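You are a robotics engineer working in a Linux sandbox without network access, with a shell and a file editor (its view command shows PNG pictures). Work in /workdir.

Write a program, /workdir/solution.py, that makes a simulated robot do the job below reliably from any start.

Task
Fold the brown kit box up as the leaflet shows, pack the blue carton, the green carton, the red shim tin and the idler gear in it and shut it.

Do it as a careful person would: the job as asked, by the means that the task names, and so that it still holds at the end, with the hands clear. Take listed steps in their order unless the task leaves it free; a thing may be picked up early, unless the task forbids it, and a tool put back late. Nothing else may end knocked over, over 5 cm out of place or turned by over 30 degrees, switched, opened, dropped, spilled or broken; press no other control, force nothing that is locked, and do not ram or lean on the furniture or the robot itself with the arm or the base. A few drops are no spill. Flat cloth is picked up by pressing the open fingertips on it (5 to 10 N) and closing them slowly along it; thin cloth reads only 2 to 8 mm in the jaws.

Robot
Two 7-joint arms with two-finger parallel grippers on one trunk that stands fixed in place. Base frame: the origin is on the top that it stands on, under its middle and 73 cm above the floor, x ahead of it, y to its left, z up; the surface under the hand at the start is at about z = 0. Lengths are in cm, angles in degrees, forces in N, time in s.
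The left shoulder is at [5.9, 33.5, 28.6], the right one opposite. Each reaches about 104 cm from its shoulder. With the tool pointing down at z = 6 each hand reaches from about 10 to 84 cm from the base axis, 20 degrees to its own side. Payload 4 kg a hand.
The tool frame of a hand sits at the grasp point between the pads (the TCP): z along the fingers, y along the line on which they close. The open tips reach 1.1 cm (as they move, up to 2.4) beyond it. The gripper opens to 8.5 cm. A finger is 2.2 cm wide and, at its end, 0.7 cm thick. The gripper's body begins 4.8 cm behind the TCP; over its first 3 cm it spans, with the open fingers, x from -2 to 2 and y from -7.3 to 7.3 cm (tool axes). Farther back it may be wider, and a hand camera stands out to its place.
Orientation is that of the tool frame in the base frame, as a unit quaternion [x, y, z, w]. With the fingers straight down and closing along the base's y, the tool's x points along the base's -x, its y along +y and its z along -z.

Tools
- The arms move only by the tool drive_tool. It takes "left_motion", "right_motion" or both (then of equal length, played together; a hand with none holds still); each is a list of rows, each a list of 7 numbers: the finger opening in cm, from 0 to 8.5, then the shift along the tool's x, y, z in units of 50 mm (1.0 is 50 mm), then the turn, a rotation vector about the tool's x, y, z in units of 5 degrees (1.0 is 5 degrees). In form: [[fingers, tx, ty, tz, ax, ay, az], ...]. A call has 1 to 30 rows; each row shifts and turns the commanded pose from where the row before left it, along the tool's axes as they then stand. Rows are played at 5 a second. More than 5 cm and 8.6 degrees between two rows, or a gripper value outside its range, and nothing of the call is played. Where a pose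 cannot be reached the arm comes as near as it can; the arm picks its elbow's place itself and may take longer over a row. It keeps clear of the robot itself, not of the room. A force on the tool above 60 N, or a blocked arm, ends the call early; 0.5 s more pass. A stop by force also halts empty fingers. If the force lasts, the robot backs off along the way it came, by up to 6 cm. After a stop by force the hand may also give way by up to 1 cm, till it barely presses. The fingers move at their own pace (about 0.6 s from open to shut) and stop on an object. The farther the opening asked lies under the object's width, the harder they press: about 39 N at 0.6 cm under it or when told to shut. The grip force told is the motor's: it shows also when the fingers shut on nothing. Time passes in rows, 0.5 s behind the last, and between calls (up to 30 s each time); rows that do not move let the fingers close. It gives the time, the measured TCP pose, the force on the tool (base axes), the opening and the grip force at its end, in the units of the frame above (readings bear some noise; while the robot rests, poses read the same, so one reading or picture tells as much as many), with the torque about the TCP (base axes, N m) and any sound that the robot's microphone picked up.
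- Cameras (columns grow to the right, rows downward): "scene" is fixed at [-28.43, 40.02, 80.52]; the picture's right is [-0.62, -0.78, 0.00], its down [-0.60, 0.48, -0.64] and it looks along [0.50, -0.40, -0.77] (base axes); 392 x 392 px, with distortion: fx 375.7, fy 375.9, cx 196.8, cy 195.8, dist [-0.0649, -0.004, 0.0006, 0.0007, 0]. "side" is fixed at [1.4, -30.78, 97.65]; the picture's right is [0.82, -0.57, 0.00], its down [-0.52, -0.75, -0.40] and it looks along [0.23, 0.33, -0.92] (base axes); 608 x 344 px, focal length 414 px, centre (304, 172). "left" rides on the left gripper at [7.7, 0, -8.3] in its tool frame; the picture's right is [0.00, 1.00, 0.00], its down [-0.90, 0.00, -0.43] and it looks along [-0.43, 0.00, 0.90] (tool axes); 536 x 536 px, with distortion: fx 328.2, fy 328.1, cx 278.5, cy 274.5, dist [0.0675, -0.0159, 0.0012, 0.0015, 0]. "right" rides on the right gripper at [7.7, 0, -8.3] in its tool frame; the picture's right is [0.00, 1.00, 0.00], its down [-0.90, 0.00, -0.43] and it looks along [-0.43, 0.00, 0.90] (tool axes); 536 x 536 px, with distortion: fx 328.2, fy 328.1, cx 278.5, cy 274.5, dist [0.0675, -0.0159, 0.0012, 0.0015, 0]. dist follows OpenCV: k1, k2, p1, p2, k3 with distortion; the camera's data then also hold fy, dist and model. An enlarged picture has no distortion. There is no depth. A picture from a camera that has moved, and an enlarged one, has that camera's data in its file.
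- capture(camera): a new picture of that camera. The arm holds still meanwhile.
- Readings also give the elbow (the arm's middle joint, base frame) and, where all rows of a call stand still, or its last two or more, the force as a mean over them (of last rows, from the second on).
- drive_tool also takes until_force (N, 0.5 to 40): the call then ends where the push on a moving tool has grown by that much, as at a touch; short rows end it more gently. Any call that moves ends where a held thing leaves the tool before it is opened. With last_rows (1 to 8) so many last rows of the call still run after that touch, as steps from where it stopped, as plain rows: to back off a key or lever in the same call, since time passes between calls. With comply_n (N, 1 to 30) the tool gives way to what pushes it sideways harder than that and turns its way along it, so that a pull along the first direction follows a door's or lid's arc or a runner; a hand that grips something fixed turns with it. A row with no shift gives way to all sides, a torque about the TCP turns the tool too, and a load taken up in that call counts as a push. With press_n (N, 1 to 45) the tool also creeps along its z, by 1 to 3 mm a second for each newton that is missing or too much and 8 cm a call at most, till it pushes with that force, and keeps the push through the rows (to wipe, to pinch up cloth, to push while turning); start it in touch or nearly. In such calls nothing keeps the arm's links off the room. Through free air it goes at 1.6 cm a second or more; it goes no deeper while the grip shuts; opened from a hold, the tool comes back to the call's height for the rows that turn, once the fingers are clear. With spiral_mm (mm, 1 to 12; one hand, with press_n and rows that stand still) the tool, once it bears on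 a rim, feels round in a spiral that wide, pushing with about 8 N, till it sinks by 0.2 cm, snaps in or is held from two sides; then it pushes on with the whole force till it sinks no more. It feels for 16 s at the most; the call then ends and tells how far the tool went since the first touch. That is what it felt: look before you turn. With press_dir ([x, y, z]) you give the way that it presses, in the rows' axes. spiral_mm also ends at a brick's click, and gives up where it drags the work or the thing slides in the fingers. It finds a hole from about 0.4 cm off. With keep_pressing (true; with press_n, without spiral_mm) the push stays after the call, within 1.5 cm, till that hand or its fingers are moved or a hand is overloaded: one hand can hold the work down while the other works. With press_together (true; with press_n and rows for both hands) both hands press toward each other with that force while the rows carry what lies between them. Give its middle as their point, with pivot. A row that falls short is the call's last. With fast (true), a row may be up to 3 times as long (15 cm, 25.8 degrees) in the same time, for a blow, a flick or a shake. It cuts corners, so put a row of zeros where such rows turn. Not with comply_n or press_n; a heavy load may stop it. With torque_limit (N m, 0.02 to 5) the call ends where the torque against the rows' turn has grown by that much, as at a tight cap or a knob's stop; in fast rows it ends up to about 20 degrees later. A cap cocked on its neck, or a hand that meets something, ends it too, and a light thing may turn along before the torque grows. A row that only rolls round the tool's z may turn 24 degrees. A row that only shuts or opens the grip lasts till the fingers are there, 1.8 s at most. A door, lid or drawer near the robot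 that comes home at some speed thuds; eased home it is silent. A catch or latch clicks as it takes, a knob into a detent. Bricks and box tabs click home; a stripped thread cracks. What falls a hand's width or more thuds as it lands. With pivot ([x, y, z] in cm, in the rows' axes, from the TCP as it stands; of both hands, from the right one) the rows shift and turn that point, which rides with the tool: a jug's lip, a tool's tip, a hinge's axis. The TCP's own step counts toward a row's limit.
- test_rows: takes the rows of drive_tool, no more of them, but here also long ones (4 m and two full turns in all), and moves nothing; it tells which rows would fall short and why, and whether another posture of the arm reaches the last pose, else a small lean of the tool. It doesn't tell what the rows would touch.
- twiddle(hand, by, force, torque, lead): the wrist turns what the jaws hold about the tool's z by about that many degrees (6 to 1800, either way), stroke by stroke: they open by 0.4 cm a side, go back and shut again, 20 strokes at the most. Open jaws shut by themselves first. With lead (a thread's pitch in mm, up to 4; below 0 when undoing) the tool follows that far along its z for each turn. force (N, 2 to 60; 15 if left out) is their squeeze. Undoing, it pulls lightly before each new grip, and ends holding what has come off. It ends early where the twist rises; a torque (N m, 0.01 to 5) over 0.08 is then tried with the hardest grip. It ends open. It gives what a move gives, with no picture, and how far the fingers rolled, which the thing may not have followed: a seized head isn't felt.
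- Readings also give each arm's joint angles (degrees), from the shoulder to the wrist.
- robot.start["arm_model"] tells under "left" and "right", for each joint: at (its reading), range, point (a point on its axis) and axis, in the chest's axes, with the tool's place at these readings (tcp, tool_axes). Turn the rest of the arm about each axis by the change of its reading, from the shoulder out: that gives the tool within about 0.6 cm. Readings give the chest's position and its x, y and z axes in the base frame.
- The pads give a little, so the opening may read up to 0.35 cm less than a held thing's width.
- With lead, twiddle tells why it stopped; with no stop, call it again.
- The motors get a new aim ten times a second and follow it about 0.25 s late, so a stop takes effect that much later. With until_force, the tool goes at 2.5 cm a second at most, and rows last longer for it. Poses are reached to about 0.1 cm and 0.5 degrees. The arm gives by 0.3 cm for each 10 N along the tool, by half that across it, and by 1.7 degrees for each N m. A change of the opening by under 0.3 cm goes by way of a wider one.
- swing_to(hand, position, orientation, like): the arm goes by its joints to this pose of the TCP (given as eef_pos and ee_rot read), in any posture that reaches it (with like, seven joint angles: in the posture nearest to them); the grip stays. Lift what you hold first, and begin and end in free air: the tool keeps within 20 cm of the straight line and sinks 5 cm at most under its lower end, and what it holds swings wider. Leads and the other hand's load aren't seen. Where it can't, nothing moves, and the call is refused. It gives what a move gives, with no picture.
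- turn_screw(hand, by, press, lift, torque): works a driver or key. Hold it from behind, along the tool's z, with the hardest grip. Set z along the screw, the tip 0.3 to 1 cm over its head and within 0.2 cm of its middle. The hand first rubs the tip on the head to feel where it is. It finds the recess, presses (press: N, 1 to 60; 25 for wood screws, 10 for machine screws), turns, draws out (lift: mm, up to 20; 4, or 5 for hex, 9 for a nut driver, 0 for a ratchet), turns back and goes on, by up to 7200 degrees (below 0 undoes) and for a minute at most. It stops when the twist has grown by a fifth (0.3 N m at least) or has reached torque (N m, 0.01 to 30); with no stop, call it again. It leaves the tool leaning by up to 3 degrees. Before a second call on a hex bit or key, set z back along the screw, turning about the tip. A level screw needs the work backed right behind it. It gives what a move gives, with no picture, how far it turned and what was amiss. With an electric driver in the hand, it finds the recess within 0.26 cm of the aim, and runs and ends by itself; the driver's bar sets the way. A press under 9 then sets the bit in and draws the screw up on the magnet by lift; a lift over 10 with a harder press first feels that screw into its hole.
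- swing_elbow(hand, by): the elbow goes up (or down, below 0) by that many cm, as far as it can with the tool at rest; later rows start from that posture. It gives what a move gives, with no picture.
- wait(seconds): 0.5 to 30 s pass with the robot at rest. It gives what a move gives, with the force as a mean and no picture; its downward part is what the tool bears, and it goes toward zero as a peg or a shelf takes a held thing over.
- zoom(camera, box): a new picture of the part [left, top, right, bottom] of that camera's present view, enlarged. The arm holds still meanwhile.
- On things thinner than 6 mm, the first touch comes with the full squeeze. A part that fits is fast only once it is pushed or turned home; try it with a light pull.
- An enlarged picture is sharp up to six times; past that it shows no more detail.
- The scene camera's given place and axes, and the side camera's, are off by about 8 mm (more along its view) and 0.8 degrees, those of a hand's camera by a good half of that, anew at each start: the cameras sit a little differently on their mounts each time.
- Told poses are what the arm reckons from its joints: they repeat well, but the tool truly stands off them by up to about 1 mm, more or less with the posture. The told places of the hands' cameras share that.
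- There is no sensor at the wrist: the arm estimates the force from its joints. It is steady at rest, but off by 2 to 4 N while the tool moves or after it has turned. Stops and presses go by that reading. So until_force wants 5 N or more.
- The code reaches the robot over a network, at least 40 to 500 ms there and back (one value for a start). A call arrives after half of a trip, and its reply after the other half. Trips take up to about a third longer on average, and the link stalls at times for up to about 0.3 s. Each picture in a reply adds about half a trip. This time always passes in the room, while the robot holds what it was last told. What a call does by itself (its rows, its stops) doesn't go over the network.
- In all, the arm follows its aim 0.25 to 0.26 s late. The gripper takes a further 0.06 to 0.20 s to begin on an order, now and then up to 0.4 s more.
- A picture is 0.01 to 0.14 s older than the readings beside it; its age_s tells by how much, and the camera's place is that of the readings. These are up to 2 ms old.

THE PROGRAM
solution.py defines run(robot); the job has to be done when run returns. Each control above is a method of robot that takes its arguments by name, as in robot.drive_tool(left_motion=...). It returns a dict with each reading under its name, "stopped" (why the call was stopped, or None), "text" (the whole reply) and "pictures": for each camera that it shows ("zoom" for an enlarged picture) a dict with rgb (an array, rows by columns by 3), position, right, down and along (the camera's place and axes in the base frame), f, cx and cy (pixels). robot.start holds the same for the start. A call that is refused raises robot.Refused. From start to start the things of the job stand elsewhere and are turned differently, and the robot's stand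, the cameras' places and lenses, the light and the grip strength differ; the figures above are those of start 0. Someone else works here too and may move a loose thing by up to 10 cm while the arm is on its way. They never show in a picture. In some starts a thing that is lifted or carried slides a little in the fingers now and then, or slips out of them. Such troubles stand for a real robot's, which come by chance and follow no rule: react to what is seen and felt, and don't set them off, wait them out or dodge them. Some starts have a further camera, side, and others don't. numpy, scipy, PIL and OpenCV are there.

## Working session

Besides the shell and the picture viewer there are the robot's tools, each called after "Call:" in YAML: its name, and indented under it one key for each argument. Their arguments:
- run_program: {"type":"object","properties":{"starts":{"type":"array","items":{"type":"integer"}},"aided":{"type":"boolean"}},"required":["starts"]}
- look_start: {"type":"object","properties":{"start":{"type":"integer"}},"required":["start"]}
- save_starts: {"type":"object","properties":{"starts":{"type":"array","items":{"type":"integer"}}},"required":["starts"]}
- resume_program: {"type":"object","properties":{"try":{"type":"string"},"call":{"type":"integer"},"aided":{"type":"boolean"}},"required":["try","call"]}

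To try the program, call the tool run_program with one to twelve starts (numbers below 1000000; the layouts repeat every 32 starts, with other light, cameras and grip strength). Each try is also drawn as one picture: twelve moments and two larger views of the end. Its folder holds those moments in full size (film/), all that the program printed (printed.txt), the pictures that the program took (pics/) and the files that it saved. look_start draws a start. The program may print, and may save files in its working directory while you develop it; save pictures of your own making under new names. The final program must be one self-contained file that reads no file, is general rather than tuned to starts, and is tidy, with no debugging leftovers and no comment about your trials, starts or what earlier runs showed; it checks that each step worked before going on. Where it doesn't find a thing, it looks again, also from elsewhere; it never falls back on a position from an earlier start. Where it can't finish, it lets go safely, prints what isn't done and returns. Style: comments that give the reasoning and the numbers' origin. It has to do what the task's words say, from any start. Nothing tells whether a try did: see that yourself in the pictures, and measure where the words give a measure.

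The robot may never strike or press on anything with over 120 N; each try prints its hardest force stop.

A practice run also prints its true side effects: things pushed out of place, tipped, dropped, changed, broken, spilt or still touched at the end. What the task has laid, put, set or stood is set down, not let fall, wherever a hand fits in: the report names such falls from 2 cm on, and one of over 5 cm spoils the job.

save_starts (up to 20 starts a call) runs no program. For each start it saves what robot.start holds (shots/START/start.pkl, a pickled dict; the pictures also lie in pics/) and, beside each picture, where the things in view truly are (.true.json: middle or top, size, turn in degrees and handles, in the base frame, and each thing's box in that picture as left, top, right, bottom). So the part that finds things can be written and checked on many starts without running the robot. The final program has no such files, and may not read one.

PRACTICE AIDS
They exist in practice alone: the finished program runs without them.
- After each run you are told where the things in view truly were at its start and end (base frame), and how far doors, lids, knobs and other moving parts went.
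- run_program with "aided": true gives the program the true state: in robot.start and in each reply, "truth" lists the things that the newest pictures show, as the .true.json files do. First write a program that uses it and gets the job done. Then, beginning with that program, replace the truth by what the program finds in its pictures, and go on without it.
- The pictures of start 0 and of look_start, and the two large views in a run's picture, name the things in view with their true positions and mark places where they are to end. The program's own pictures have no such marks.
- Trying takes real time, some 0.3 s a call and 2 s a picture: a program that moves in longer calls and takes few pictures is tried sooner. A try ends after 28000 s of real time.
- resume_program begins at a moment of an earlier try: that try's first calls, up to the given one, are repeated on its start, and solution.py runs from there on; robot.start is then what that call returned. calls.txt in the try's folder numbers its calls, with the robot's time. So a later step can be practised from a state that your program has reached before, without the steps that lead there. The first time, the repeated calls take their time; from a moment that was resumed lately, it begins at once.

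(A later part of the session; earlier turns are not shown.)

```bash
cd /workdir && cat src/5_run.py dev/eyes_truth.py dev/dbg.py; cat dev/x.py
```

```text
# ---------------------------------------------------------------- the job

def station(box, s):
    """Where a hand waits and looks: off a front corner, tipped so that it sees past its fingers."""
    return box.way((7, s * 13, 20), turn("z", s * 50) @ down(x=20), OPEN)


def strokes(box):
    """The places through which the flat blank is slid to FLAT_PLACE.

    A blank that lies the wrong way round is turned about the middle of its length, midway
    between the trunk and the leaflet, by as much per stroke as the hands can follow.
    """
    swivel = wrap(FLAT_PLACE.heading - box.heading)
    if abs(swivel) <= 45:
        return [FLAT_PLACE]
    pivot, middle = vec(19, 0), -5.5
    headings = np.linspace(box.heading, box.heading + swivel, int(abs(swivel) // 50) + 2)
    if np.linalg.norm(box.world((middle, 0, 0))[:2] - pivot) < 1.2:
        headings = headings[1:]
    return [Frame(*(pivot - polar(middle, h)), h) for h in headings] + [FLAT_PLACE]


def work_area(box, flat):
    """(frame, X from, X to, half width) rectangles that the box and the fingers will sweep."""
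    area = [(FLAT_PLACE, -28, 21, 13.5), (FLAT_PLACE, 0.5, 3.5, 17.2)]
    if flat:
        places = [box] + strokes(box)
        for a, b in zip(places, places[1:]):
            for share in np.linspace(0, 1, 7)[1:]:
                between = a.toward(b, share)
                area += [(between, -22.5, 12.2, 13), (between, -27.4, END_X, WALL_Y)]
    return area


def clearance(area, place):
    gaps = []
    for frame, rear, front, half in area:
        x, y, _ = frame.local((place.x, place.y, 0))
        gaps.append(np.hypot(max(rear - x, x - front, 0), max(abs(y) - half, 0)))
    return min(gaps)


class Job:
    # Two rows of two, with room for the fingers between the parts and beside the walls.
    SPOTS = [(x, y) for x in (-3.1, 2.5) for y in (-3.7, 3.7)]

    def __init__(self, robot):
        self.arms = Arms(robot)
        self.eyes = Eyes(self.arms)
        self.wings_done = set()

    @property
    def box(self):
        return self.eyes.box

    @property
    def angles(self):
        return self.eyes.angles

    def look(self, *creases, near=None):
        """Withdraw both hands and measure the box; `creases` are those that may have moved."""
        near = near or self.box
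        stand = Frame(np.clip(near.x, 21, 35), np.clip(near.y, -5, 5), 0)
        self.arms.park({s: [station(stand, s)] for s in SIDES})
        self.eyes.measure(near, creases)

    def let_go(self):
        """Open what holds anything and lift both hands clear of the box."""
        arms = self.arms
        for s in SIDES:
            try:
                if arms.gap(s) > CARD / 2:
                    arms.grip(s, min(arms.gap(s) + 2, OPEN))
                arms.move({s: [arms.above(s, np.clip(25 - arms.aim[s].p[2], 0, 12))]})
            except Trouble as trouble:
                print(f"The {HAND[s]} hand could not rise: {trouble}")

    def achieve(self, what, act, done, creases=(), tries=4):
        """Do a step and look, until it is seen to be done."""
        for _ in range(tries):
            if done():
                return
            near = None
            try:
                near = act()
            except Trouble as trouble:
                print(f"Trouble while trying to {what}: {trouble}")
                self.let_go()
            self.look(*creases, near=near)
        if not done():
            raise GiveUp(f"could not {what}")

    def is_at(self, place, distance=0.8, angle=3):
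        return (np.hypot(self.box.x - place.x, self.box.y - place.y) < distance
                and abs(wrap(self.box.heading - place.heading)) < angle)

    # ---- parts

    def grasps(self, name, part, targets):
        """Ways to take a part to one of `targets`, the most upright first.

        Near an arm's base only a leaning hand, or the other arm, can reach.  The hand leans
        about its closing line only, so that both pads stay level on the low part.
        """
        options = []
        yaws = range(-150, 151, 30) if PARTS[name][1] else wrap(part.heading + np.arange(0, 360, 90))
        for s in SIDES:
            chain, other = self.arms.chain[s], self.arms.chain[-s]
            for yaw in yaws:
                for lean in (0, -12, 12, -24, 24):
                    source = part._replace(heading=yaw)
                    for rank, (target, leans) in enumerate(targets):
                        wrists = [chain.wrist(f.way((0, 0, 0), down(x=lean))) for f in (source, target)]
                        if leans[0] <= lean <= leans[1] and all(
                                26.5 < np.linalg.norm(w - chain.shoulder) < 69
                                and np.linalg.norm((w - other.shoulder)[:2]) > 15
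                                and np.linalg.norm(w[:2]) > 11 for w in wrists):
                            natural = bearing(wrists[0] - chain.shoulder) / 2
                            behind_trunk = max(0, 12 - wrists[0][0]) * (s * part.y < 0)
                            cost = abs(lean) + 0.1 * abs(yaw - natural) + 2 * behind_trunk + 0.01 * rank
                            options.append((cost, s, source, lean, target))
                            break
        return [option[1:] for option in sorted(options)]

    def transfer(self, name, targets, floor):
        """Pick a part up and set it down at the first that suits of (frame, range of leans)."""
        arms = self.arms
        rest = {s: TABLE.way((48, s * 40, 20), down(), OPEN) for s in SIDES}
        part = self.eyes.find_part(name)

        def at(frame, height, gap, step=4.5):
            """The height is that of the pads' lowest corner once they have closed on the part."""
            way = frame.way((0, 0, height + 0.25 + HALF_WIDTH * abs(sin(lean))), down(x=lean), 5, step)
            return way._replace(gap=gap)

        def via(gap):
            return at(Frame(32, np.clip(part.y, -18, 18), source.heading), 12, gap)

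        arms.park({s: [rest[s]] for s in SIDES})
        for s, source, lean, target in self.grasps(name, part, targets)[:16]:
            if arms.can_reach(s, [via(OPEN), at(source, 5, OPEN), at(source, 0, 7.5), at(source, 5, 5),
                                  via(5), at(target, 8, 5), at(target, 0, 5)]):
                break
        else:
            raise Trouble(f"the {name} is out of reach")
        arms.move({s: [via(OPEN), at(source, 5, OPEN)]}, wait=0.2)
        # A last look from right above: the part may have been moved meanwhile.
        source = self.eyes.pinpoint(name, s, source)
        arms.move({s: [at(source, 3, 7.5), at(source, 2.3, 7.5)]})
        arms.move({s: [at(source, 0, 7.5, 0.5)]}, until_force=12)
        size = PARTS[name][0]
        width = arms.grip(s)
        if not size[1] - 0.6 < width < size[0] + 0.4:
            raise Trouble(f"the {name} is not squarely in the fingers")
        arms.move({s: [at(source, 5, 0, 2.5), via(0), at(target, 8, 0), at(target, floor + 1.8, 0, 3)]})
        if arms.gap(s) < width - 1:
            raise Trouble(f"the {name} slipped out")
        # The part may have slid down in the fingers, so feel for the ground.
        arms.move({s: [at(target, floor, 0, 0.4)]}, until_force=8)
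        arms.grip(s, width + 1.1)
        arms.move({s: [arms.above(s, 14)]})
        self.eyes.parts[name] = target

    def clear_table(self, flat=False):
        """Set aside the parts that lie where the blank or the folding fingers will pass."""
        area = work_area(self.box, flat)

        def set_aside(name):
            part = self.eyes.parts[name]
            others = [p for n, p in self.eyes.parts.items() if n != name]
            free = [Frame(x, s * y, 0) for x in (18, 22, 26, 30) for y in range(22, 40, 3) for s in SIDES]
            free = [f for f in free if clearance(area, f) > 4.5
                    and all(np.hypot(f.x - p.x, f.y - p.y) > 9.5 for p in others)]
            free.sort(key=lambda f: np.hypot(f.x - 30, f.y - part.y))
            self.transfer(name, [(f, (-24, 24)) for f in free], 0)

        for name, (size, is_round) in PARTS.items():
            radius = size[0] / 2 if is_round else np.hypot(*size[:2]) / 2
            self.achieve(f"set the {name} aside", lambda: set_aside(name),
                         lambda: clearance(area, self.eyes.parts[name]) > radius)

    def is_packed(self, name):
        part = self.eyes.parts[name]
        x, y, _ = self.box.local((part.x, part.y, 0))
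        return -4.7 < x < 3.6 and abs(y) < 5.6

    def pack(self):
        def put_in(name):
            others = [p for n, p in self.eyes.parts.items() if n != name]
            targets = []
            for x, y in self.SPOTS:
                spot = Frame(*self.box.world((x, y, 0))[:2], self.box.heading)
                if all(np.hypot(spot.x - p.x, spot.y - p.y) > 4.6 for p in others):
                    # The hand may lean far only away from the nearer wall.
                    targets.append((spot, (-12, 24) if x < 0 else (-24, 12)))
            self.transfer(name, targets, CARD)

        def room(name):
            part = self.eyes.parts[name]
            return min(np.hypot(*(self.arms.chain[s].shoulder[:2] - part[:2])) for s in SIDES)

        # Parts close to an arm's base allow the fewest grasps, so they choose their spots first.
        for name in sorted(PARTS, key=room):
            self.achieve(f"pack the {name}", lambda: put_in(name), lambda: self.is_packed(name))

    # ---- box

    def place_blank(self):
        def stroke():
            goal = strokes(self.box)[0]
            drag(self.arms, self.box, goal)
            return goal

        self.clear_table(flat=True)
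        self.achieve("slide the blank into place", stroke, lambda: self.is_at(FLAT_PLACE), tries=12)

    def fold_front(self):
        arms = self.arms

        def roll_and_lock():
            if self.angles["front"] < 80:
                roll_front(arms, self.box)
            arms.move({RIGHT: [station(self.box, RIGHT)]})
            lock_front(arms, self.box)

        self.achieve("raise the front wall", lambda: raise_front(arms, self.box),
                     lambda: self.angles["front"] > 30, FRONT)
        arms.clicks = 0
        self.achieve("lock the front wall", roll_and_lock,
                     lambda: arms.clicks >= 2 and self.angles["front"] > 80, FRONT)

    def move_box(self, goal):
        def act():
            carry(self.arms, self.box, goal)
            return goal

        self.achieve("move the box", act, lambda: self.is_at(goal, 1.2, 5))

    def fold_lid(self):
        arms = self.arms

        def act():
            box = self.eyes.box = raise_lid(arms, self.box, self.angles)
            for s in SIDES:
                if s not in self.wings_done:
                    fold_wing(arms, box, s)
                    self.wings_done.add(s)
                if s == LEFT:
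                    hand_over(arms, box)
            fold_flap(arms, box)
            return PACK_PLACE

        self.achieve("fold the lid's wings and flap", act,
                     lambda: len(self.wings_done) == 2 and self.angles["flap"] > 25, LID_PARTS)

    def fold(self):
        arms = self.arms
        self.eyes.survey()
        self.place_blank()
        for s in SIDES:
            self.clear_table()
            self.achieve("raise a side", lambda: raise_side(arms, self.box, s),
                         lambda: self.angles["side", s] > 65, [("side", s)])
        for s in SIDES:
            self.achieve("fold a front ear", lambda: fold_ear(arms, self.box, s, 1),
                         lambda: self.angles["front ear", s] > 60, [("front ear", s), ("side", s)])
        self.fold_front()
        self.move_box(LID_PLACE)
        for s in SIDES:
            self.achieve("fold a back ear", lambda: fold_ear(arms, self.box, s, -1),
                         lambda: self.angles["back ear", s] > 70, [("back ear", s)])
        self.fold_lid()

    def shut(self):
        self.achieve("shut the lid", lambda: shut_lid(self.arms, self.box, self.angles),
                     lambda: self.angles["back"] + self.angles["lid"] > 174, LID_PARTS)


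def run(robot):
    job = Job(robot)
    to_do = [("folding the box", job.fold), ("packing the parts", job.pack), ("shutting the lid", job.shut)]
    try:
        while to_do:
            to_do[0][1]()
            to_do.pop(0)
        print("The box is folded, packed and shut.")
    except (GiveUp, Trouble) as reason:
        job.let_go()
        print(f"Stopped: {reason}. Not done: {', '.join(what for what, _ in to_do)}.")
FRONT=['front','top','inner']+[(n,s) for n in('side','front ear') for s in SIDES]
LID_PARTS=['back','lid','flap',('wing',1),('wing',-1)]
class Eyes:
    def __init__(s,arms): s.arms=arms; s.parts={}; s.angles={}; s.box=None
    def upd(s):
        s.box,s.angles,s.parts=truth_state()
    def shoot(s,tag,cams=('left','right')):
        P={c:s.arms.call('capture',camera=c)['pictures'][c] for c in cams}; keep(tag,P); s.upd()
    def survey(s):
        for k in SIDES: s.arms.swing(k,TABLE.way((28,k*20,24),down(-k*25),OPEN))
        s.shoot('survey',('left','right','scene'))
        s.arms.park({k:[station(FLAT_PLACE,k)] for k in SIDES}); s.shoot('first')
    def measure(s,near,creases): s.shoot('look')
    def find_part(s,n): return s.parts[n]
    def pinpoint(s,n,k,src):
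        s.shoot('pin_'+n.split()[0],(HAND[k],)); p=s.parts[n]
        return p._replace(heading=src.heading+(0 if PARTS[n][1] else (p.heading-src.heading+45)%90-45))


# ======== debug layer
import pickle, time, traceback
def print(*a):
    with open('log.txt','a') as fh: fh.write(' '.join(str(x) for x in a)+'\n')
def f(v,n=1): return str(np.round(np.array(v,float),n).tolist()).replace(', ',',').replace('.0,',',').replace('.0]',']')
TR={}; SEEN={}; G={'n':0,'t':0,'call':0,'w0':time.time()}
NAMES={'front wall':'front','wall top':'top','inner wall':'inner','back wall':'back','lid':'lid','lid flap':'flap'}
for k_,w_ in((1,'right'),(-1,'left')):
    NAMES.update({w_+' side':('side',k_),w_+' front ear':('front ear',k_),w_+' back ear':('back ear',k_),w_+' lid wing':('wing',k_)})
def short(k): return k if isinstance(k,str) else ''.join(w[0] for w in k[0].split())+'+-'[k[1]<0]
def absorb(r):
    for t in r.get('truth') or []: TR[t['name'].replace('brown kit box','').strip() or 'box']=t
def truth_state():
    b=TR['box']
    return (Frame(*b['centre'][:2],wrap(b['yaw']-90)),{v:TR.get(k,{}).get('now',0) for k,v in NAMES.items()},
            {n:Frame(*TR[n]['centre'][:2],TR[n]['yaw']) for n in PARTS if n in TR})
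def keep(tag,P):
    G['n']+=1
    if FAKE: return
    Q={c:{k:(cv2.imencode('.png',v)[1] if k=='rgb' else v) for k,v in p.items()} for c,p in P.items()}
    T=None
    if TR: b,a,p=truth_state(); T=(tuple(b),a,{k:tuple(v) for k,v in p.items()},dict(TR))
    pickle.dump((Q,T),open(f"k{G['n']:02d}_{tag}.pkl",'wb'))
def state(tag):
    o=''
    if TR:
        b,a,_=truth_state()
        o=f(b)+' '+' '.join(f'{short(k)}={v:.0f}' for k,v in a.items() if abs(v-SEEN.get(k,0))>1.5 and not SEEN.update({k:v}))
    print(f"#{G['call']} t{G['t']:.0f} {tag}",o)
FAKE=False; VERBOSE=set(); G['in']=[]
_call=Arms.call
def call(self,control,**kw):
    r=_call(self,control,**kw); absorb(r); G['call']+=1; G['t']=r.get('t',G['t'])
    if r.get('stopped'): print('   STOP',G['call'],str(r['stopped'])[:120])
    for l in r['text'].split('\n'):
        if 'out of reach' in l or 'heard' in l or 'fall short' in l: print('   NOTE',G['call'],l[:170])
    if control=='drive_tool' and VERBOSE&set(G['in']):
        b=G['job'].box
        state('  . '+' '.join(f"{HAND[s][0]}{f(b.local(self.pose(s)[0]+self.pose(s)[1][:,2]*2.39))}F{f(r[HAND[s]+'_ft_force'],0)}g{self.gap(s)}" for s in SIDES if HAND[s]+'_motion' in kw))
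    return r
Arms.call=call
def traced(fn):
    def g(*a,**k):
        G['in'].append(fn.__name__)
        try: return fn(*a,**k)
        finally:
            G['in'].pop(); G.setdefault('did',[]).append(fn.__name__)
            if fn.__name__ in('look','raise_lid','fold_wing'): state(','.join(x for x in G.pop('did') if x!='look'))
    return g
for n_ in 'drag raise_side fold_ear raise_front roll_front lock_front carry raise_lid fold_wing fold_flap shut_lid'.split(): globals()[n_]=traced(globals()[n_])
Job.look=traced(Job.look); Job.transfer=traced(Job.transfer)
_init=Job.__init__
def init(self,robot): G['job']=self; _init(self,robot)
Job.__init__=init
_run=run
def run(robot):
    absorb(robot.start)
    try: (globals().get('experiment') or _run)(robot)
    except Exception: print(traceback.format_exc())
    state('end'); print('wall',round(time.time()-G['w0']))

def rep(tag=''):
    a=G['job'].arms; b=G['job'].box; r=a.reading
    state(f'{tag} '+' '.join(f"{HAND[s][0]}{f(b.local(a.pose(s)[0]+a.pose(s)[1][:,2]*2.39),2)}F{f(r[HAND[s]+'_ft_force'],0)}g{a.gap(s)}" for s in SIDES))
def snap(p,size=20,cam='scene'):
    a=G['job'].arms; c=a.call('capture',camera=cam)['pictures'][cam]
    d=G['job'].box.world(p)-c['position']; z=d@c['along']; u=c['cx']+c['f']*(d@c['right'])/z; v=c['cy']+c['f']*(d@c['down'])/z; h=size/2*c['f']/z
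    H,W=c['rgb'].shape[:2]
    try: a.call('zoom',camera=cam,box=[int(max(u-h,0)),int(max(v-h,0)),int(min(u+h,W)),int(min(v+h,H))])
    except Trouble as e: print(e)
def begin(robot):
    if 'arm_model' not in robot.start: robot.start['arm_model']=ARM_MODEL
    j=Job(robot); j.eyes.upd()
    for s in SIDES:
        if j.arms.reading[HAND[s]+'_finger_force']>10: j.arms.aim[s]=j.arms.aim[s]._replace(gap=0)
    return j,j.arms,j.box
ARM_MODEL={'left': {'at': [27.89, 25.01, 56.83, 81.3, -20.82, 84.7, -151.73], 'range': [[-175.0, 175.0], [-126.0, 126.0], [-175.0, 175.0], [2.0, 145.0], [-175.0, 175.0], [-117.0, 117.0], [-175.0, 175.0]], 'point': [[6.0, 33.0, -12.83], [6.25, 33.48, 0.0], [14.41, 29.88, 19.07], [22.54, 25.18, 37.91], [41.07, 34.49, 35.77], [50.37, 39.47, 34.8], [50.39, 39.46, 18.06]], 'axis': [[0.0, 0.0, -1.0], [0.4678, 0.8838, 0.0], [0.3737, -0.1978, 0.9062], [-0.4145, 0.8384, 0.3539], [0.8768, 0.4721, -0.0916], [-0.4741, 0.8805, 0.0], [0.0008, 0.0004, -1.0]], 'slides': [False, False, False, False, False, False, False], 'tcp': [50.4, 39.47, 3.85], 'tool_axes': [[-1.0, -0.0005, -0.0008], [-0.0005, 1.0, 0.0004], [0.0008, 0.0004, -1.0]]}, 'right': {'at': [38.06, 18.11, -6.31, 89.7, 2.06, 72.3, 135.31], 'range': [[-175.0, 175.0], [-126.0, 126.0], [-175.0, 175.0], [2.0, 145.0], [-175.0, 175.0], [-117.0, 117.0], [-175.0, 175.0]], 'point': [[6.0, -33.0, -12.83], [6.33, -33.42, 0.0], [11.87, -29.89, 20.0], [16.58, -25.41, 40.02], [30.25, -10.99, 33.71], [37.42, -3.88, 30.49], [37.41, -3.86, 13.74]], 'axis': [[0.0, 0.0, 1.0], [-0.6165, 0.7874, 0.0], [-0.2447, -0.1916, -0.9505], [-0.6949, 0.7183, 0.0341], [-0.6774, -0.6699, 0.3039], [-0.7032, 0.711, -0.0002], [-0.0002, 0.0, 1.0]], 'slides': [False, False, False, False, False, False, False], 'tcp': [37.41, -3.86, -0.46],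 'tool_axes': [[-1.0, 0.0002, -0.0002], [0.0002, 1.0, 0.0], [0.0002, 0.0, -1.0]]}}

def once():
    _a=Job.achieve
    Job.achieve=lambda s,w,a,d,c=(),tries=1:_a(s,w,a,d,c,tries if tries>4 else (1 if 'lock' in w else 2))
VERBOSE={"roll_front","raise_front","lock_front"}
once()
def experiment(robot):
    j,arms,box=begin(robot); j.fold_front()
```

```bash
cd /workdir; ./lga 200 045 100
```

```text
00:26:06
== 045_start21
#1 t106   . l[17,0,0.1]F[19,1,3]g0.0 r[-5.1,0,0.5]F[-1,-5,32]g0.0 [22.1,-0.2,-1] s+=87 fe+=86 be+=-34 s-=87 fe-=87 be-=-35
#2 t111   . l[12.7,-0,3.9]F[10,3,6]g0.0 [22,-0.2,-1] front=9 top=62 inner=16
#3 t115   . l[11.1,-0.1,1.4]F[13,3,7]g0.0 [22,-0.2,-1] front=-0 top=130 inner=12
#4 t121   . l[7.7,0,3.6]F[6,1,5]g0.0 [22,-0.2,-1] front=4 top=126
#5 t123   . l[13,-0,10]F[6,3,2]g0.0 r[-5,-0.1,7.4]F[1,-2,-0]g0.0 [21.8,-0.2,-1] top=71 inner=6
#8 t126 raise_front [21.8,-0.2,-1] 
#9 t131   . l[16.1,-0.1,-0.1]F[5,2,3]g0.0 r[-5,-0,0.5]F[0,-6,34]g0.0 [21.8,-0.2,-1] 
#10 t136   . l[12.5,-0,3.8]F[6,1,4]g0.0 [21.8,-0.2,-1] top=80
#11 t140   . l[11.1,-0,1.3]F[12,3,8]g0.0 [21.8,-0.2,-1] front=-0 top=134 inner=9
#12 t147   . l[8,-0.1,3.7]F[12,1,4]g0.0 [21.8,-0.2,-1] front=91 top=71 inner=6 fe+=96 fe-=95
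#13 t149   . l[13,-0.1,10]F[6,2,4]g0.0 r[-5,-0.1,7.4]F[2,-0,2]g0.0 [21.8,-0.2,-1] front=46 fe+=86 fe-=87
#16 t151 raise_front [21.8,-0.2,-1] 
#17 t156   . l[7.3,5.1,4.2]F[4,1,2]g8.04 r[-5,-0,0.5]F[-1,-6,32]g0.0 [21.8,-0.2,-1] 
#18 t158   . l[4.9,5.1,4.9]F[8,2,4]g5.07 [21.7,-0.1,-1] front=85 fe+=89 fe-=89
#19 t160   . l[5.1,5.1,3.4]F[4,1,4]g3.84 [21.7,-0.1,-1] front=87 top=98 inner=12 s+=90 s-=90
   STOP 20 stopped in row 4 (left hand): the held thing left the tool; the commanded pose is now the measured one
#20 t162   . l[5.6,5,2]F[1,1,5]g2.64 [21.7,-0.1,-1] inner=47
#21 t162   . l[5.7,5,1.9]F[-0,0,7]g2.56 [21.7,-0.1,-1] 
#22 t165   . l[6,5.1,1.8]F[-3,0,14]g1.96 [21.8,-0.1,-1] top=96 inner=62
#23 t166   . r[-5.1,-0.1,8.6]F[1,-1,0]g0.0 [21.9,-0.1,-1] 
#24 t168   . l[6.1,5,1.9]F[3,1,4]g4.92 [22.2,-0.1,-1] top=92 inner=38
#25 t169   . l[6.3,5.1,8.3]F[4,0,2]g4.92 [22.3,0,-1] front=50 top=76 inner=33 s+=87 fe+=86 s-=87 fe-=87
#27 t173   . l[6.6,0.1,0.9]F[5,2,2]g4.92 [19.5,0.1,-1] front=29 fe+=83
#28 t175   . l[6.8,0,1.5]F[5,4,16]g1.6 [18.8,0.1,-1] front=32 top=63 inner=16
Trouble while trying to lock the front wall: the front wall is not rolled over the ears
#36 t184 roll_front,lock_front [18.9,0.1,-1] front=38 top=60 inner=24
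Traceback (most recent call last):
  File "solution.py", line 1009, in run
    try: (globals().get('experiment') or _run)(robot)
         ~~~~~~~~~~~~~~~~~~~~~~~~~~~~~~~~~~~~~^^^^^^^
  File "solution.py", line 1036, in experiment
    j,arms,box=begin(robot); j.fold_front()
                             ~~~~~~~~~~~~^^
  File "solution.py", line 889, in fold_front
    self.achieve("lock the front wall", roll_and_lock,
    ~~~~~~~~~~~~^^^^^^^^^^^^^^^^^^^^^^^^^^^^^^^^^^^^^^
  File "solution.py", line 1032, in <lambda>
    Job.achieve=lambda s,w,a,d,c=(),tries=1:_a(s,w,a,d,c,tries if tries>4 else (1 if 'lock' in w else 2))
                                            ~~^^^^^^^^^^^^^^^^^^^^^^^^^^^^^^^^^^^^^^^^^^^^^^^^^^^^^^^^^^^
  File "solution.py", line 751, in achieve
    raise GiveUp(f"could not {what}")
<run_path>.GiveUp: could not lock the front wall

#36 t184 end [18.9,0.1,-1] 
wall 283
```

```bash
cd /workdir && ls runs | tail -30; ./lga 170 043 60 | sed -n 1,140p
```

```text
022_start31
023_start31
024_start31
025_start31
026_start31
027_start31
028_start31
029_start31
030_start31
031_start31
032_start31
033_start31
034_start31
035_start31
036_start31
037_start31
038_start31
039_start16
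039_start31
040_start31
041_start16
042_start16
043_start0
043_start16
043_start21
043_start31
044_start0
044_start21
044_start31
045_start21
00:26:06
== 043_start0
#22 t45 transfer [15.1,-2.5,164] 
   NOTE 33 left hand out of reach, approached as far as the arm can: row 3 (row 3: the arm would meet the other arm; short by 2.5 cm and 0.0 degrees)
Trouble while trying to set the red shim tin aside: a pose is out of reach
   NOTE 35 left hand out of reach, approached as far as the arm can: row 1 (row 1: the arm would meet the other arm; short by 4.0 cm and 0.0 degrees)
The left hand could not rise: a pose is out of reach
#40 t74 transfer [15.1,-2.5,164] 
#44 t82 drag [13.9,1.2,163] 
#49 t93 drag [13.1,4.2,142] 
#53 t101 drag [14.5,3.5,142] 
#58 t114 drag [16,4.9,121] 
#64 t127 drag [16.8,5.4,110] 
#69 t138 drag [17.2,5.8,101] 
#75 t151 drag [18,5.9,93] 
#80 t164 drag [18.8,5.8,84] 
#86 t177 drag [19.9,5.5,73] 
#91 t188 drag [20.7,5,62] 
#96 t198 drag [20.9,4.3,52] 
#101 t208 drag [22.1,4.4,53] 
Stopped: could not slide the blank into place. Not done: folding the box, packing the parts, shutting the lid.
#105 t213 end [22.1,4.4,53] 
wall 320
== 043_start16
#12 t29 drag [22.2,-0.8,0] 
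#16 t37 drag [22.5,-0.3,0] 
#23 t57 raise_side [22.4,-0.6,1] s+=87 fe+=-35 be+=-35
#30 t77 raise_side [22.3,-0.3,0] s-=86 fe-=-31 be-=-31
#36 t90 fold_front_ear [22.3,-0.3,0] s+=80 fe+=83
#42 t103 fold_front_ear [22.3,-0.3,0] s-=80 fe-=83
#43 t109   . l[17,-0.1,0.3]F[12,-0,1]g0.0 r[-5.3,0.1,0.5]F[-2,-4,30]g0.0 [22.2,-0.3,0] 
#44 t115   . l[12.7,-0.2,4]F[2,-0,1]g0.0 r[-5.3,0.1,0.5]F[-3,-4,30]g0.0 [22.2,-0.3,0] front=10 top=61 inner=17
#45 t118   . l[4.6,-0.2,5.9]F[4,1,4]g0.0 r[-5.3,0.1,0.5]F[-3,-4,30]g0.0 [22.2,-0.3,0] front=92 top=53 fe+=100 s-=81 fe-=100
#46 t122   . l[3.2,-0.1,2.1]F[-4,0,4]g0.0 r[-5.3,0.1,0.5]F[-3,-4,30]g0.0 [22.2,-0.3,0] front=87 top=76 inner=71 s+=88 fe+=89 s-=88 fe-=89
#47 t126   . l[5.8,-0.1,1.2]F[-26,1,6]g0.0 r[-4.5,0.3,0.5]F[11,-3,27]g0.0 [23,-0.2,-1] front=90 top=72 inner=108
#48 t128   . l[4,-0.1,8.2]F[-2,1,-0]g0.0 r[-5.2,-0.1,7.5]F[1,1,-1]g0.0 [22.5,-0.4,-1] 
#50 t134   . l[6.7,-0.2,1.2]F[-1,1,1]g5.0 r[6.8,-12.7,18.9]F[-1,-2,-1]g8.51 [22.5,-0.4,-1] 
#51 t136   . l[6.7,-0.2,1.1]F[-1,0,0]g0.91 r[6.8,-12.7,18.9]F[-1,-2,-1]g8.51 [22.4,-0.5,0] 
#52 t137   . l[6.7,-0.2,1.1]F[-2,1,0]g3.04 r[6.8,-12.7,18.9]F[-1,-1,-1]g8.51 [22.4,-0.5,0] inner=107
#53 t141   . l[6.7,-0.1,8.1]F[0,0,1]g0.0 r[6.8,-12.7,18.9]F[-0,-1,-2]g8.51 [22.4,-0.5,0] top=78 inner=101
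#57 t146 roll_front,lock_front [22.4,-0.5,0] 
#59 t150   . l[6.5,-0,1]F[-2,-0,1]g5.04 r[6.7,-12.7,18.8]F[-0,-1,-2]g8.51 [22.4,-0.5,0] 
#60 t152   . l[6.5,-0,1]F[-1,0,1]g0.91 r[6.8,-12.7,18.8]F[-1,-0,-2]g8.51 [22.3,-0.5,0] inner=103
#61 t154   . l[6.5,-0,1]F[-2,-0,0]g3.04 r[6.8,-12.7,18.8]F[-1,-0,-2]g8.51 [22.4,-0.5,0] 
#62 t158   . l[6.6,-0.1,8]F[-1,-0,-0]g0.0 r[6.8,-12.7,18.8]F[-1,-0,-2]g8.51 [22.4,-0.5,0] inner=100
#65 t160 lock_front [22.4,-0.5,0] 
#67 t164   . l[6.5,-0.1,1]F[-1,0,1]g5.04 r[6.7,-12.7,18.8]F[-1,-1,-2]g8.51 [22.4,-0.5,0] 
#68 t166   . l[6.5,-0,1.1]F[-1,1,-0]g0.91 r[6.8,-12.7,18.8]F[-1,-1,-1]g8.51 [22.4,-0.5,0] inner=102
#69 t168   . l[6.6,-0,1]F[-1,-0,0]g3.04 r[6.8,-12.7,18.8]F[-0,-1,-2]g8.51 [22.4,-0.5,0] 
#70 t171   . l[6.6,-0,8]F[-2,0,0]g0.0 r[6.8,-12.7,18.8]F[0,-1,-1]g8.51 [22.4,-0.5,0] top=80 inner=99
#73 t174 lock_front [22.4,-0.5,0] 
#75 t178   . l[6.6,0,1]F[-1,-0,1]g5.04 r[6.8,-12.7,18.8]F[0,-0,-0]g8.51 [22.4,-0.5,0] 
#76 t180   . l[6.5,0,1]F[-1,0,1]g0.91 r[6.8,-12.7,18.8]F[-0,-0,-1]g8.51 [22.4,-0.4,0] 
#77 t181   . l[6.5,0,1]F[-2,0,1]g3.04 r[6.8,-12.7,18.8]F[0,-0,-1]g8.51 [22.4,-0.4,0] 
   NOTE 78 heard: click, click
#78 t185   . l[6.6,-0,8.1]F[-1,-0,-0]g0.0 r[6.8,-12.7,18.8]F[1,-0,-1]g8.51 [22.4,-0.4,0] 
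#81 t187 lock_front [22.4,-0.4,0] 
#89 t200 carry [34.6,0,0] 
#95 t212 fold_back_ear [34.6,0,0] be+=89
#101 t224 fold_back_ear [34.6,0,0] be-=89
#110 t244 raise_lid [33.4,-0.1,0] top=78 inner=101 lid=9
#117 t266 fold_wing [33.7,-0.1,0] back=76 lid=12 w+=96
#129 t295 fold_wing [33.6,-0.1,0] w-=94
#143 t323 fold_flap [30.7,-1.7,20] lid=2 flap=44
   NOTE 145 right hand would fall short: row 2, 3, 4 (row 2: the arm would meet the robot's body; short by 1.2 cm and 0.0 degrees; another posture of the arm reaches the 
   NOTE 146 right hand would fall short: row 2, 3, 4 (row 2: the arm would meet the other arm; short by 4.0 cm and 0.0 degrees; another posture of the arm reaches the las
   NOTE 147 right hand would fall short: row 2, 3, 4 (row 2: the arm would meet the robot's body; short by 4.8 cm and 0.0 degrees; another posture of the arm reaches the 
   NOTE 148 right hand would fall short: row 2, 3, 4, 5 (row 2: the arm would meet the other arm; short by 7.1 cm and 0.0 degrees; another posture of the arm reaches the 
#161 t350 transfer [30.7,-1.7,20] back=39
#175 t377 transfer [30,-2.1,13] back=29 lid=-0
#189 t403 transfer [30,-2.1,13] 
#203 t429 transfer [30,-2.1,13] 
#215 t464 shut_lid [30.6,-2,13] back=87 lid=94 flap=85 s+=89 s-=89
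The box is folded, packed and shut.
#215 t464 end [30.6,-2,13] 
wall 778
== 043_start21
#12 t28 drag [21.3,-0.2,-7] 
#16 t35 drag [22.1,0,-3] 
#20 t42 drag [22.4,0,-1] 
#27 t60 raise_side [22.3,-0.3,0] s+=86 fe+=-32 be+=-32
#34 t79 raise_side [22.1,-0.1,-1] s-=87 fe-=-36 be-=-36
#41 t92 fold_front_ear [22.1,-0.1,-1] s+=80 fe+=82
#47 t104 fold_front_ear [22.1,-0.1,-1] s-=81 fe-=82
#48 t110   . l[17,0.2,0]F[16,3,4]g0.0 r[-5.2,0.2,0.5]F[2,-4,31]g0.0 [22.1,-0.1,-1] 
#49 t115   . l[12.9,0.2,3.9]F[10,3,4]g0.0 r[-5.2,0.2,0.5]F[-0,-4,31]g0.0 [22.1,0,-2] front=8 top=58 inner=20
#50 t118   . l[4.8,0.1,5.7]F[9,3,8]g0.0 r[-5.2,0.2,0.5]F[0,-4,31]g0.0 [22.1,0,-2] front=92 top=54 s+=82 fe+=100 fe-=100
#51 t121   . l[3.4,0.1,1.9]F[3,1,7]g0.0 r[-5.2,0.2,0.5]F[-0,-4,31]g0.0 [22.1,0,-2] front=88 top=59 inner=91 s+=86 fe+=89 s-=86 fe-=89
#52 t125   . l[5.8,0.3,0.9]F[-20,2,4]g0.0 r[-4.3,0.4,0.6]F[15,-3,29]g0.0 [23.1,0.1,-3] front=90 inner=118 s+=88 s-=88
#53 t127   . l[4.1,0.1,8]F[6,3,3]g0.0 r[-5.3,0,7.4]F[0,-2,1]g0.0 [23.7,-0.1,-3] front=50 top=32 inner=64 s+=86 fe+=84 fe-=84
#55 t133   . l[7,0.1,1.1]F[4,3,8]g5.04 r[6.8,-12.7,18.8]F[0,-2,-0]g8.51 [21.5,0,-2] front=4 top=46 inner=110 back=-3 fe-=83
#56 t134   . l[7,0,1.5]F[2,3,17]g1.31 r[6.8,-12.7,18.8]F[-0,-2,-1]g8.51 [20.5,-0.2,-1] front=2 top=36 inner=123 fe+=82
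Trouble while trying to lock the front wall: the front wall is not rolled over the ears
#63 t141 roll_front,lock_front [20.2,-0.2,0] front=17 top=32 inner=68 back=-0
#64 t147   . l[17,0.2,-0.1]F[16,1,4]g0.0 r[-5.3,0.1,0.5]F[0,-7,36]g0.0 [20.2,-0.2,0] 
#65 t152   . l[12.8,0.2,3.7]F[7,2,4]g0.0 r[-5.3,0.1,0.5]F[0,-6,35]g0.0 [20.2,-0.2,0] 
#66 t155   . l[4.6,0.1,5.4]F[7,2,3]g0.0 r[-5.3,0.1,0.5]F[0,-6,35]g0.0 [20.2,-0.2,0] front=28
#67 t159   . l[3.7,0.1,1.8]F[7,1,4]g0.0 r[-5.3,0.1,0.5]F[0,-6,36]g0.0 [20.2,-0.2,0] 
#68 t163   . l[7.6,0.1,1.1]F[5,2,4]g0.0 r[-5.2,0.1,0.5]F[0,-6,35]g0.0 [20.2,-0.2,0] front=23 inner=66
#69 t165   . l[4.2,0.1,8]F[6,1,3]g0.0 r[-5.2,0,7.3]F[0,-0,-2]g0.0 [20.3,-0.3,0] 
#71 t170   . l[6.9,0.1,1.1]F[4,2,7]g5.04 r[6.7,-12.7,18.8]F[2,-1,-2]g8.51 [20.3,-0.3,0] front=1 top=47 inner=116
#72 t172   . l[6.9,0.1,1]F[5,2,4]g0.0 r[6.7,-12.7,18.8]F[2,-1,-2]g8.51 [19.4,-0.3,0] front=4 top=50 inner=128 fe+=85 fe-=85
Trouble while trying to lock the front wall: the front wall is not rolled over the ears
   STOP 73 stopped in row 3 (left hand): the held thing left the tool; the commanded pose is now the measured one
#79 t178 roll_front,lock_front [19.3,-0.3,0] front=17 top=32 inner=71 fe+=82 s-=86 fe-=82
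#80 t184   . l[16.2,0.1,0]F[10,2,10]g0.0 r[-5.3,0,0.5]F[1,-5,36]g0.0 [19.3,-0.3,0] 
#81 t189   . l[12.4,0.1,3.6]F[6,2,5]g0.0 r[-5.3,0,0.5]F[0,-5,36]g0.0 [19.3,-0.3,0] 
#82 t192   . l[4.2,0.1,5.3]F[6,3,3]g0.0 r[-5.3,0,0.5]F[0,-5,36]g0.0 [19.3,-0.3,0] front=27
#83 t195   . l[3.2,0.2,1.6]F[6,1,5]g0.0 r[-5.3,0,0.5]F[-0,-4,36]g0.0 [19.3,-0.3,0] 
#84 t199   . l[7.2,0.1,1]F[6,2,4]g0.0 r[-5.3,0,0.5]F[1,-4,35]g0.0 [19.3,-0.3,0] front=25
#85 t201   . l[3.8,0.1,7.9]F[6,3,3]g0.0 r[-5.3,-0,7.3]F[0,-1,-1]g0.0 [19.4,-0.3,0] 
#87 t207   . l[6.5,0.1,1]F[4,1,7]g5.04 r[6.7,-12.7,18.7]F[-1,-0,0]g8.51 [19.4,-0.3,0] front=0 top=47 inner=121 fe+=84 fe-=84
#88 t208   . l[6.5,0.2,0.9]F[4,2,6]g0.0 r[6.7,-12.7,18.7]F[-1,-0,-0]g8.51 [17.9,-0.2,0] front=2 top=51 inner=129
Trouble while trying to lock the front wall: the front wall is not rolled over the ears
#95 t216 roll_front,lock_front [17.8,-0.2,0] front=16 top=32 inner=73 s+=80 fe+=82 s-=82 fe-=82
#96 t221   . l[16.2,-0.1,0]F[6,2,7]g0.0 r[-5.3,0,0.5]F[0,-5,36]g0.0 [17.8,-0.2,0] 
#97 t226   . l[12.5,-0.1,3.8]F[7,2,3]g0.0 r[-5.3,0,0.5]F[0,-5,36]g0.0 [17.8,-0.2,0] 
#98 t230   . l[4.4,0,5.3]F[6,1,4]g0.0 r[-5.3,0,0.5]F[0,-5,36]g0.0 [17.8,-0.2,0] 
#99 t233   . l[3.5,-0,1.8]F[4,3,3]g0.0 r[-5.3,0,0.5]F[1,-4,36]g0.0 [17.8,-0.2,0] 
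#100 t237   . l[7.4,0,1.2]F[6,2,4]g0.0 r[-5.3,0.1,0.5]F[1,-4,36]g0.0 [17.8,-0.2,0] 
#101 t239   . l[4,0,8]F[7,3,4]g0.0 r[-5.3,-0,7.3]F[1,-2,0]g0.0 [17.8,-0.2,0] 
#103 t245   . l[6.7,-0.1,1.1]F[3,1,6]g5.0 r[6.7,-12.7,18.8]F[0,-1,-2]g8.47 [17.9,-0.2,0] front=1 top=45 inner=120
#104 t246   . l[6.7,-0,1.1]F[3,1,4]g0.0 r[6.7,-12.7,18.8]F[0,-0,-3]g8.47 [16.7,-0.2,0] front=3 top=49 inner=128
Trouble while trying to lock the front wall: the front wall is not rolled over the ears
   STOP 105 stopped in row 3 (left hand): the held thing left the tool; the commanded pose is now the measured one
#112 t254 roll_front,lock_front [16.6,-0.2,1] front=15 top=32 inner=74 s-=80
Stopped: could not lock the front wall. Not done: folding the box, packing the parts, shutting the lid.
#116 t258 end [16.6,-0.2,1] 
wall 408
== 043_start31
#12 t26 drag [22.8,0.4,1] 
#19 t44 raise_side [22.7,0,2] s+=86 fe+=-33 be+=-33
#26 t62 raise_side [22.6,0.4,1] s-=86 fe-=-34 be-=-34
#32 t74 fold_front_ear [22.6,0.3,1] s+=80 fe+=84
#38 t85 fold_front_ear [22.6,0.3,1] s-=80 fe-=82
#39 t91   . l[17,0.1,0]F[12,4,-3]g0.0 r[-5.4,0.1,0.5]F[-2,-3,35]g0.0 [22.5,0.4,1] 
#40 t96   . l[12.7,0,3.8]F[2,5,-2]g0.0 r[-5.5,0.1,0.5]F[-3,-4,34]g0.0 [22.5,0.4,1] front=9 top=58 inner=22
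#41 t99   . l[4.7,-0.1,5.6]F[3,5,1]g0.0 r[-5.5,0.1,0.5]F[-3,-3,34]g0.0 [22.5,0.4,1] front=92 top=51 fe+=100 fe-=100
#42 t102   . l[3.1,-0.1,2.3]F[-8,3,8]g0.0 r[-5.4,0.1,0.5]F[-3,-3,34]g0.0 [22.5,0.4,1] front=90 top=48 inner=95 s+=85 fe+=92 s-=85 fe-=92
#43 t106   . l[5.8,0.2,0.9]F[-23,2,-3]g0.0 r[-4.6,0.4,0.5]F[12,-2,29]g0.0 [23.5,0.7,0] top=56 inner=121 s+=88 fe+=90 s-=88 fe-=90
```

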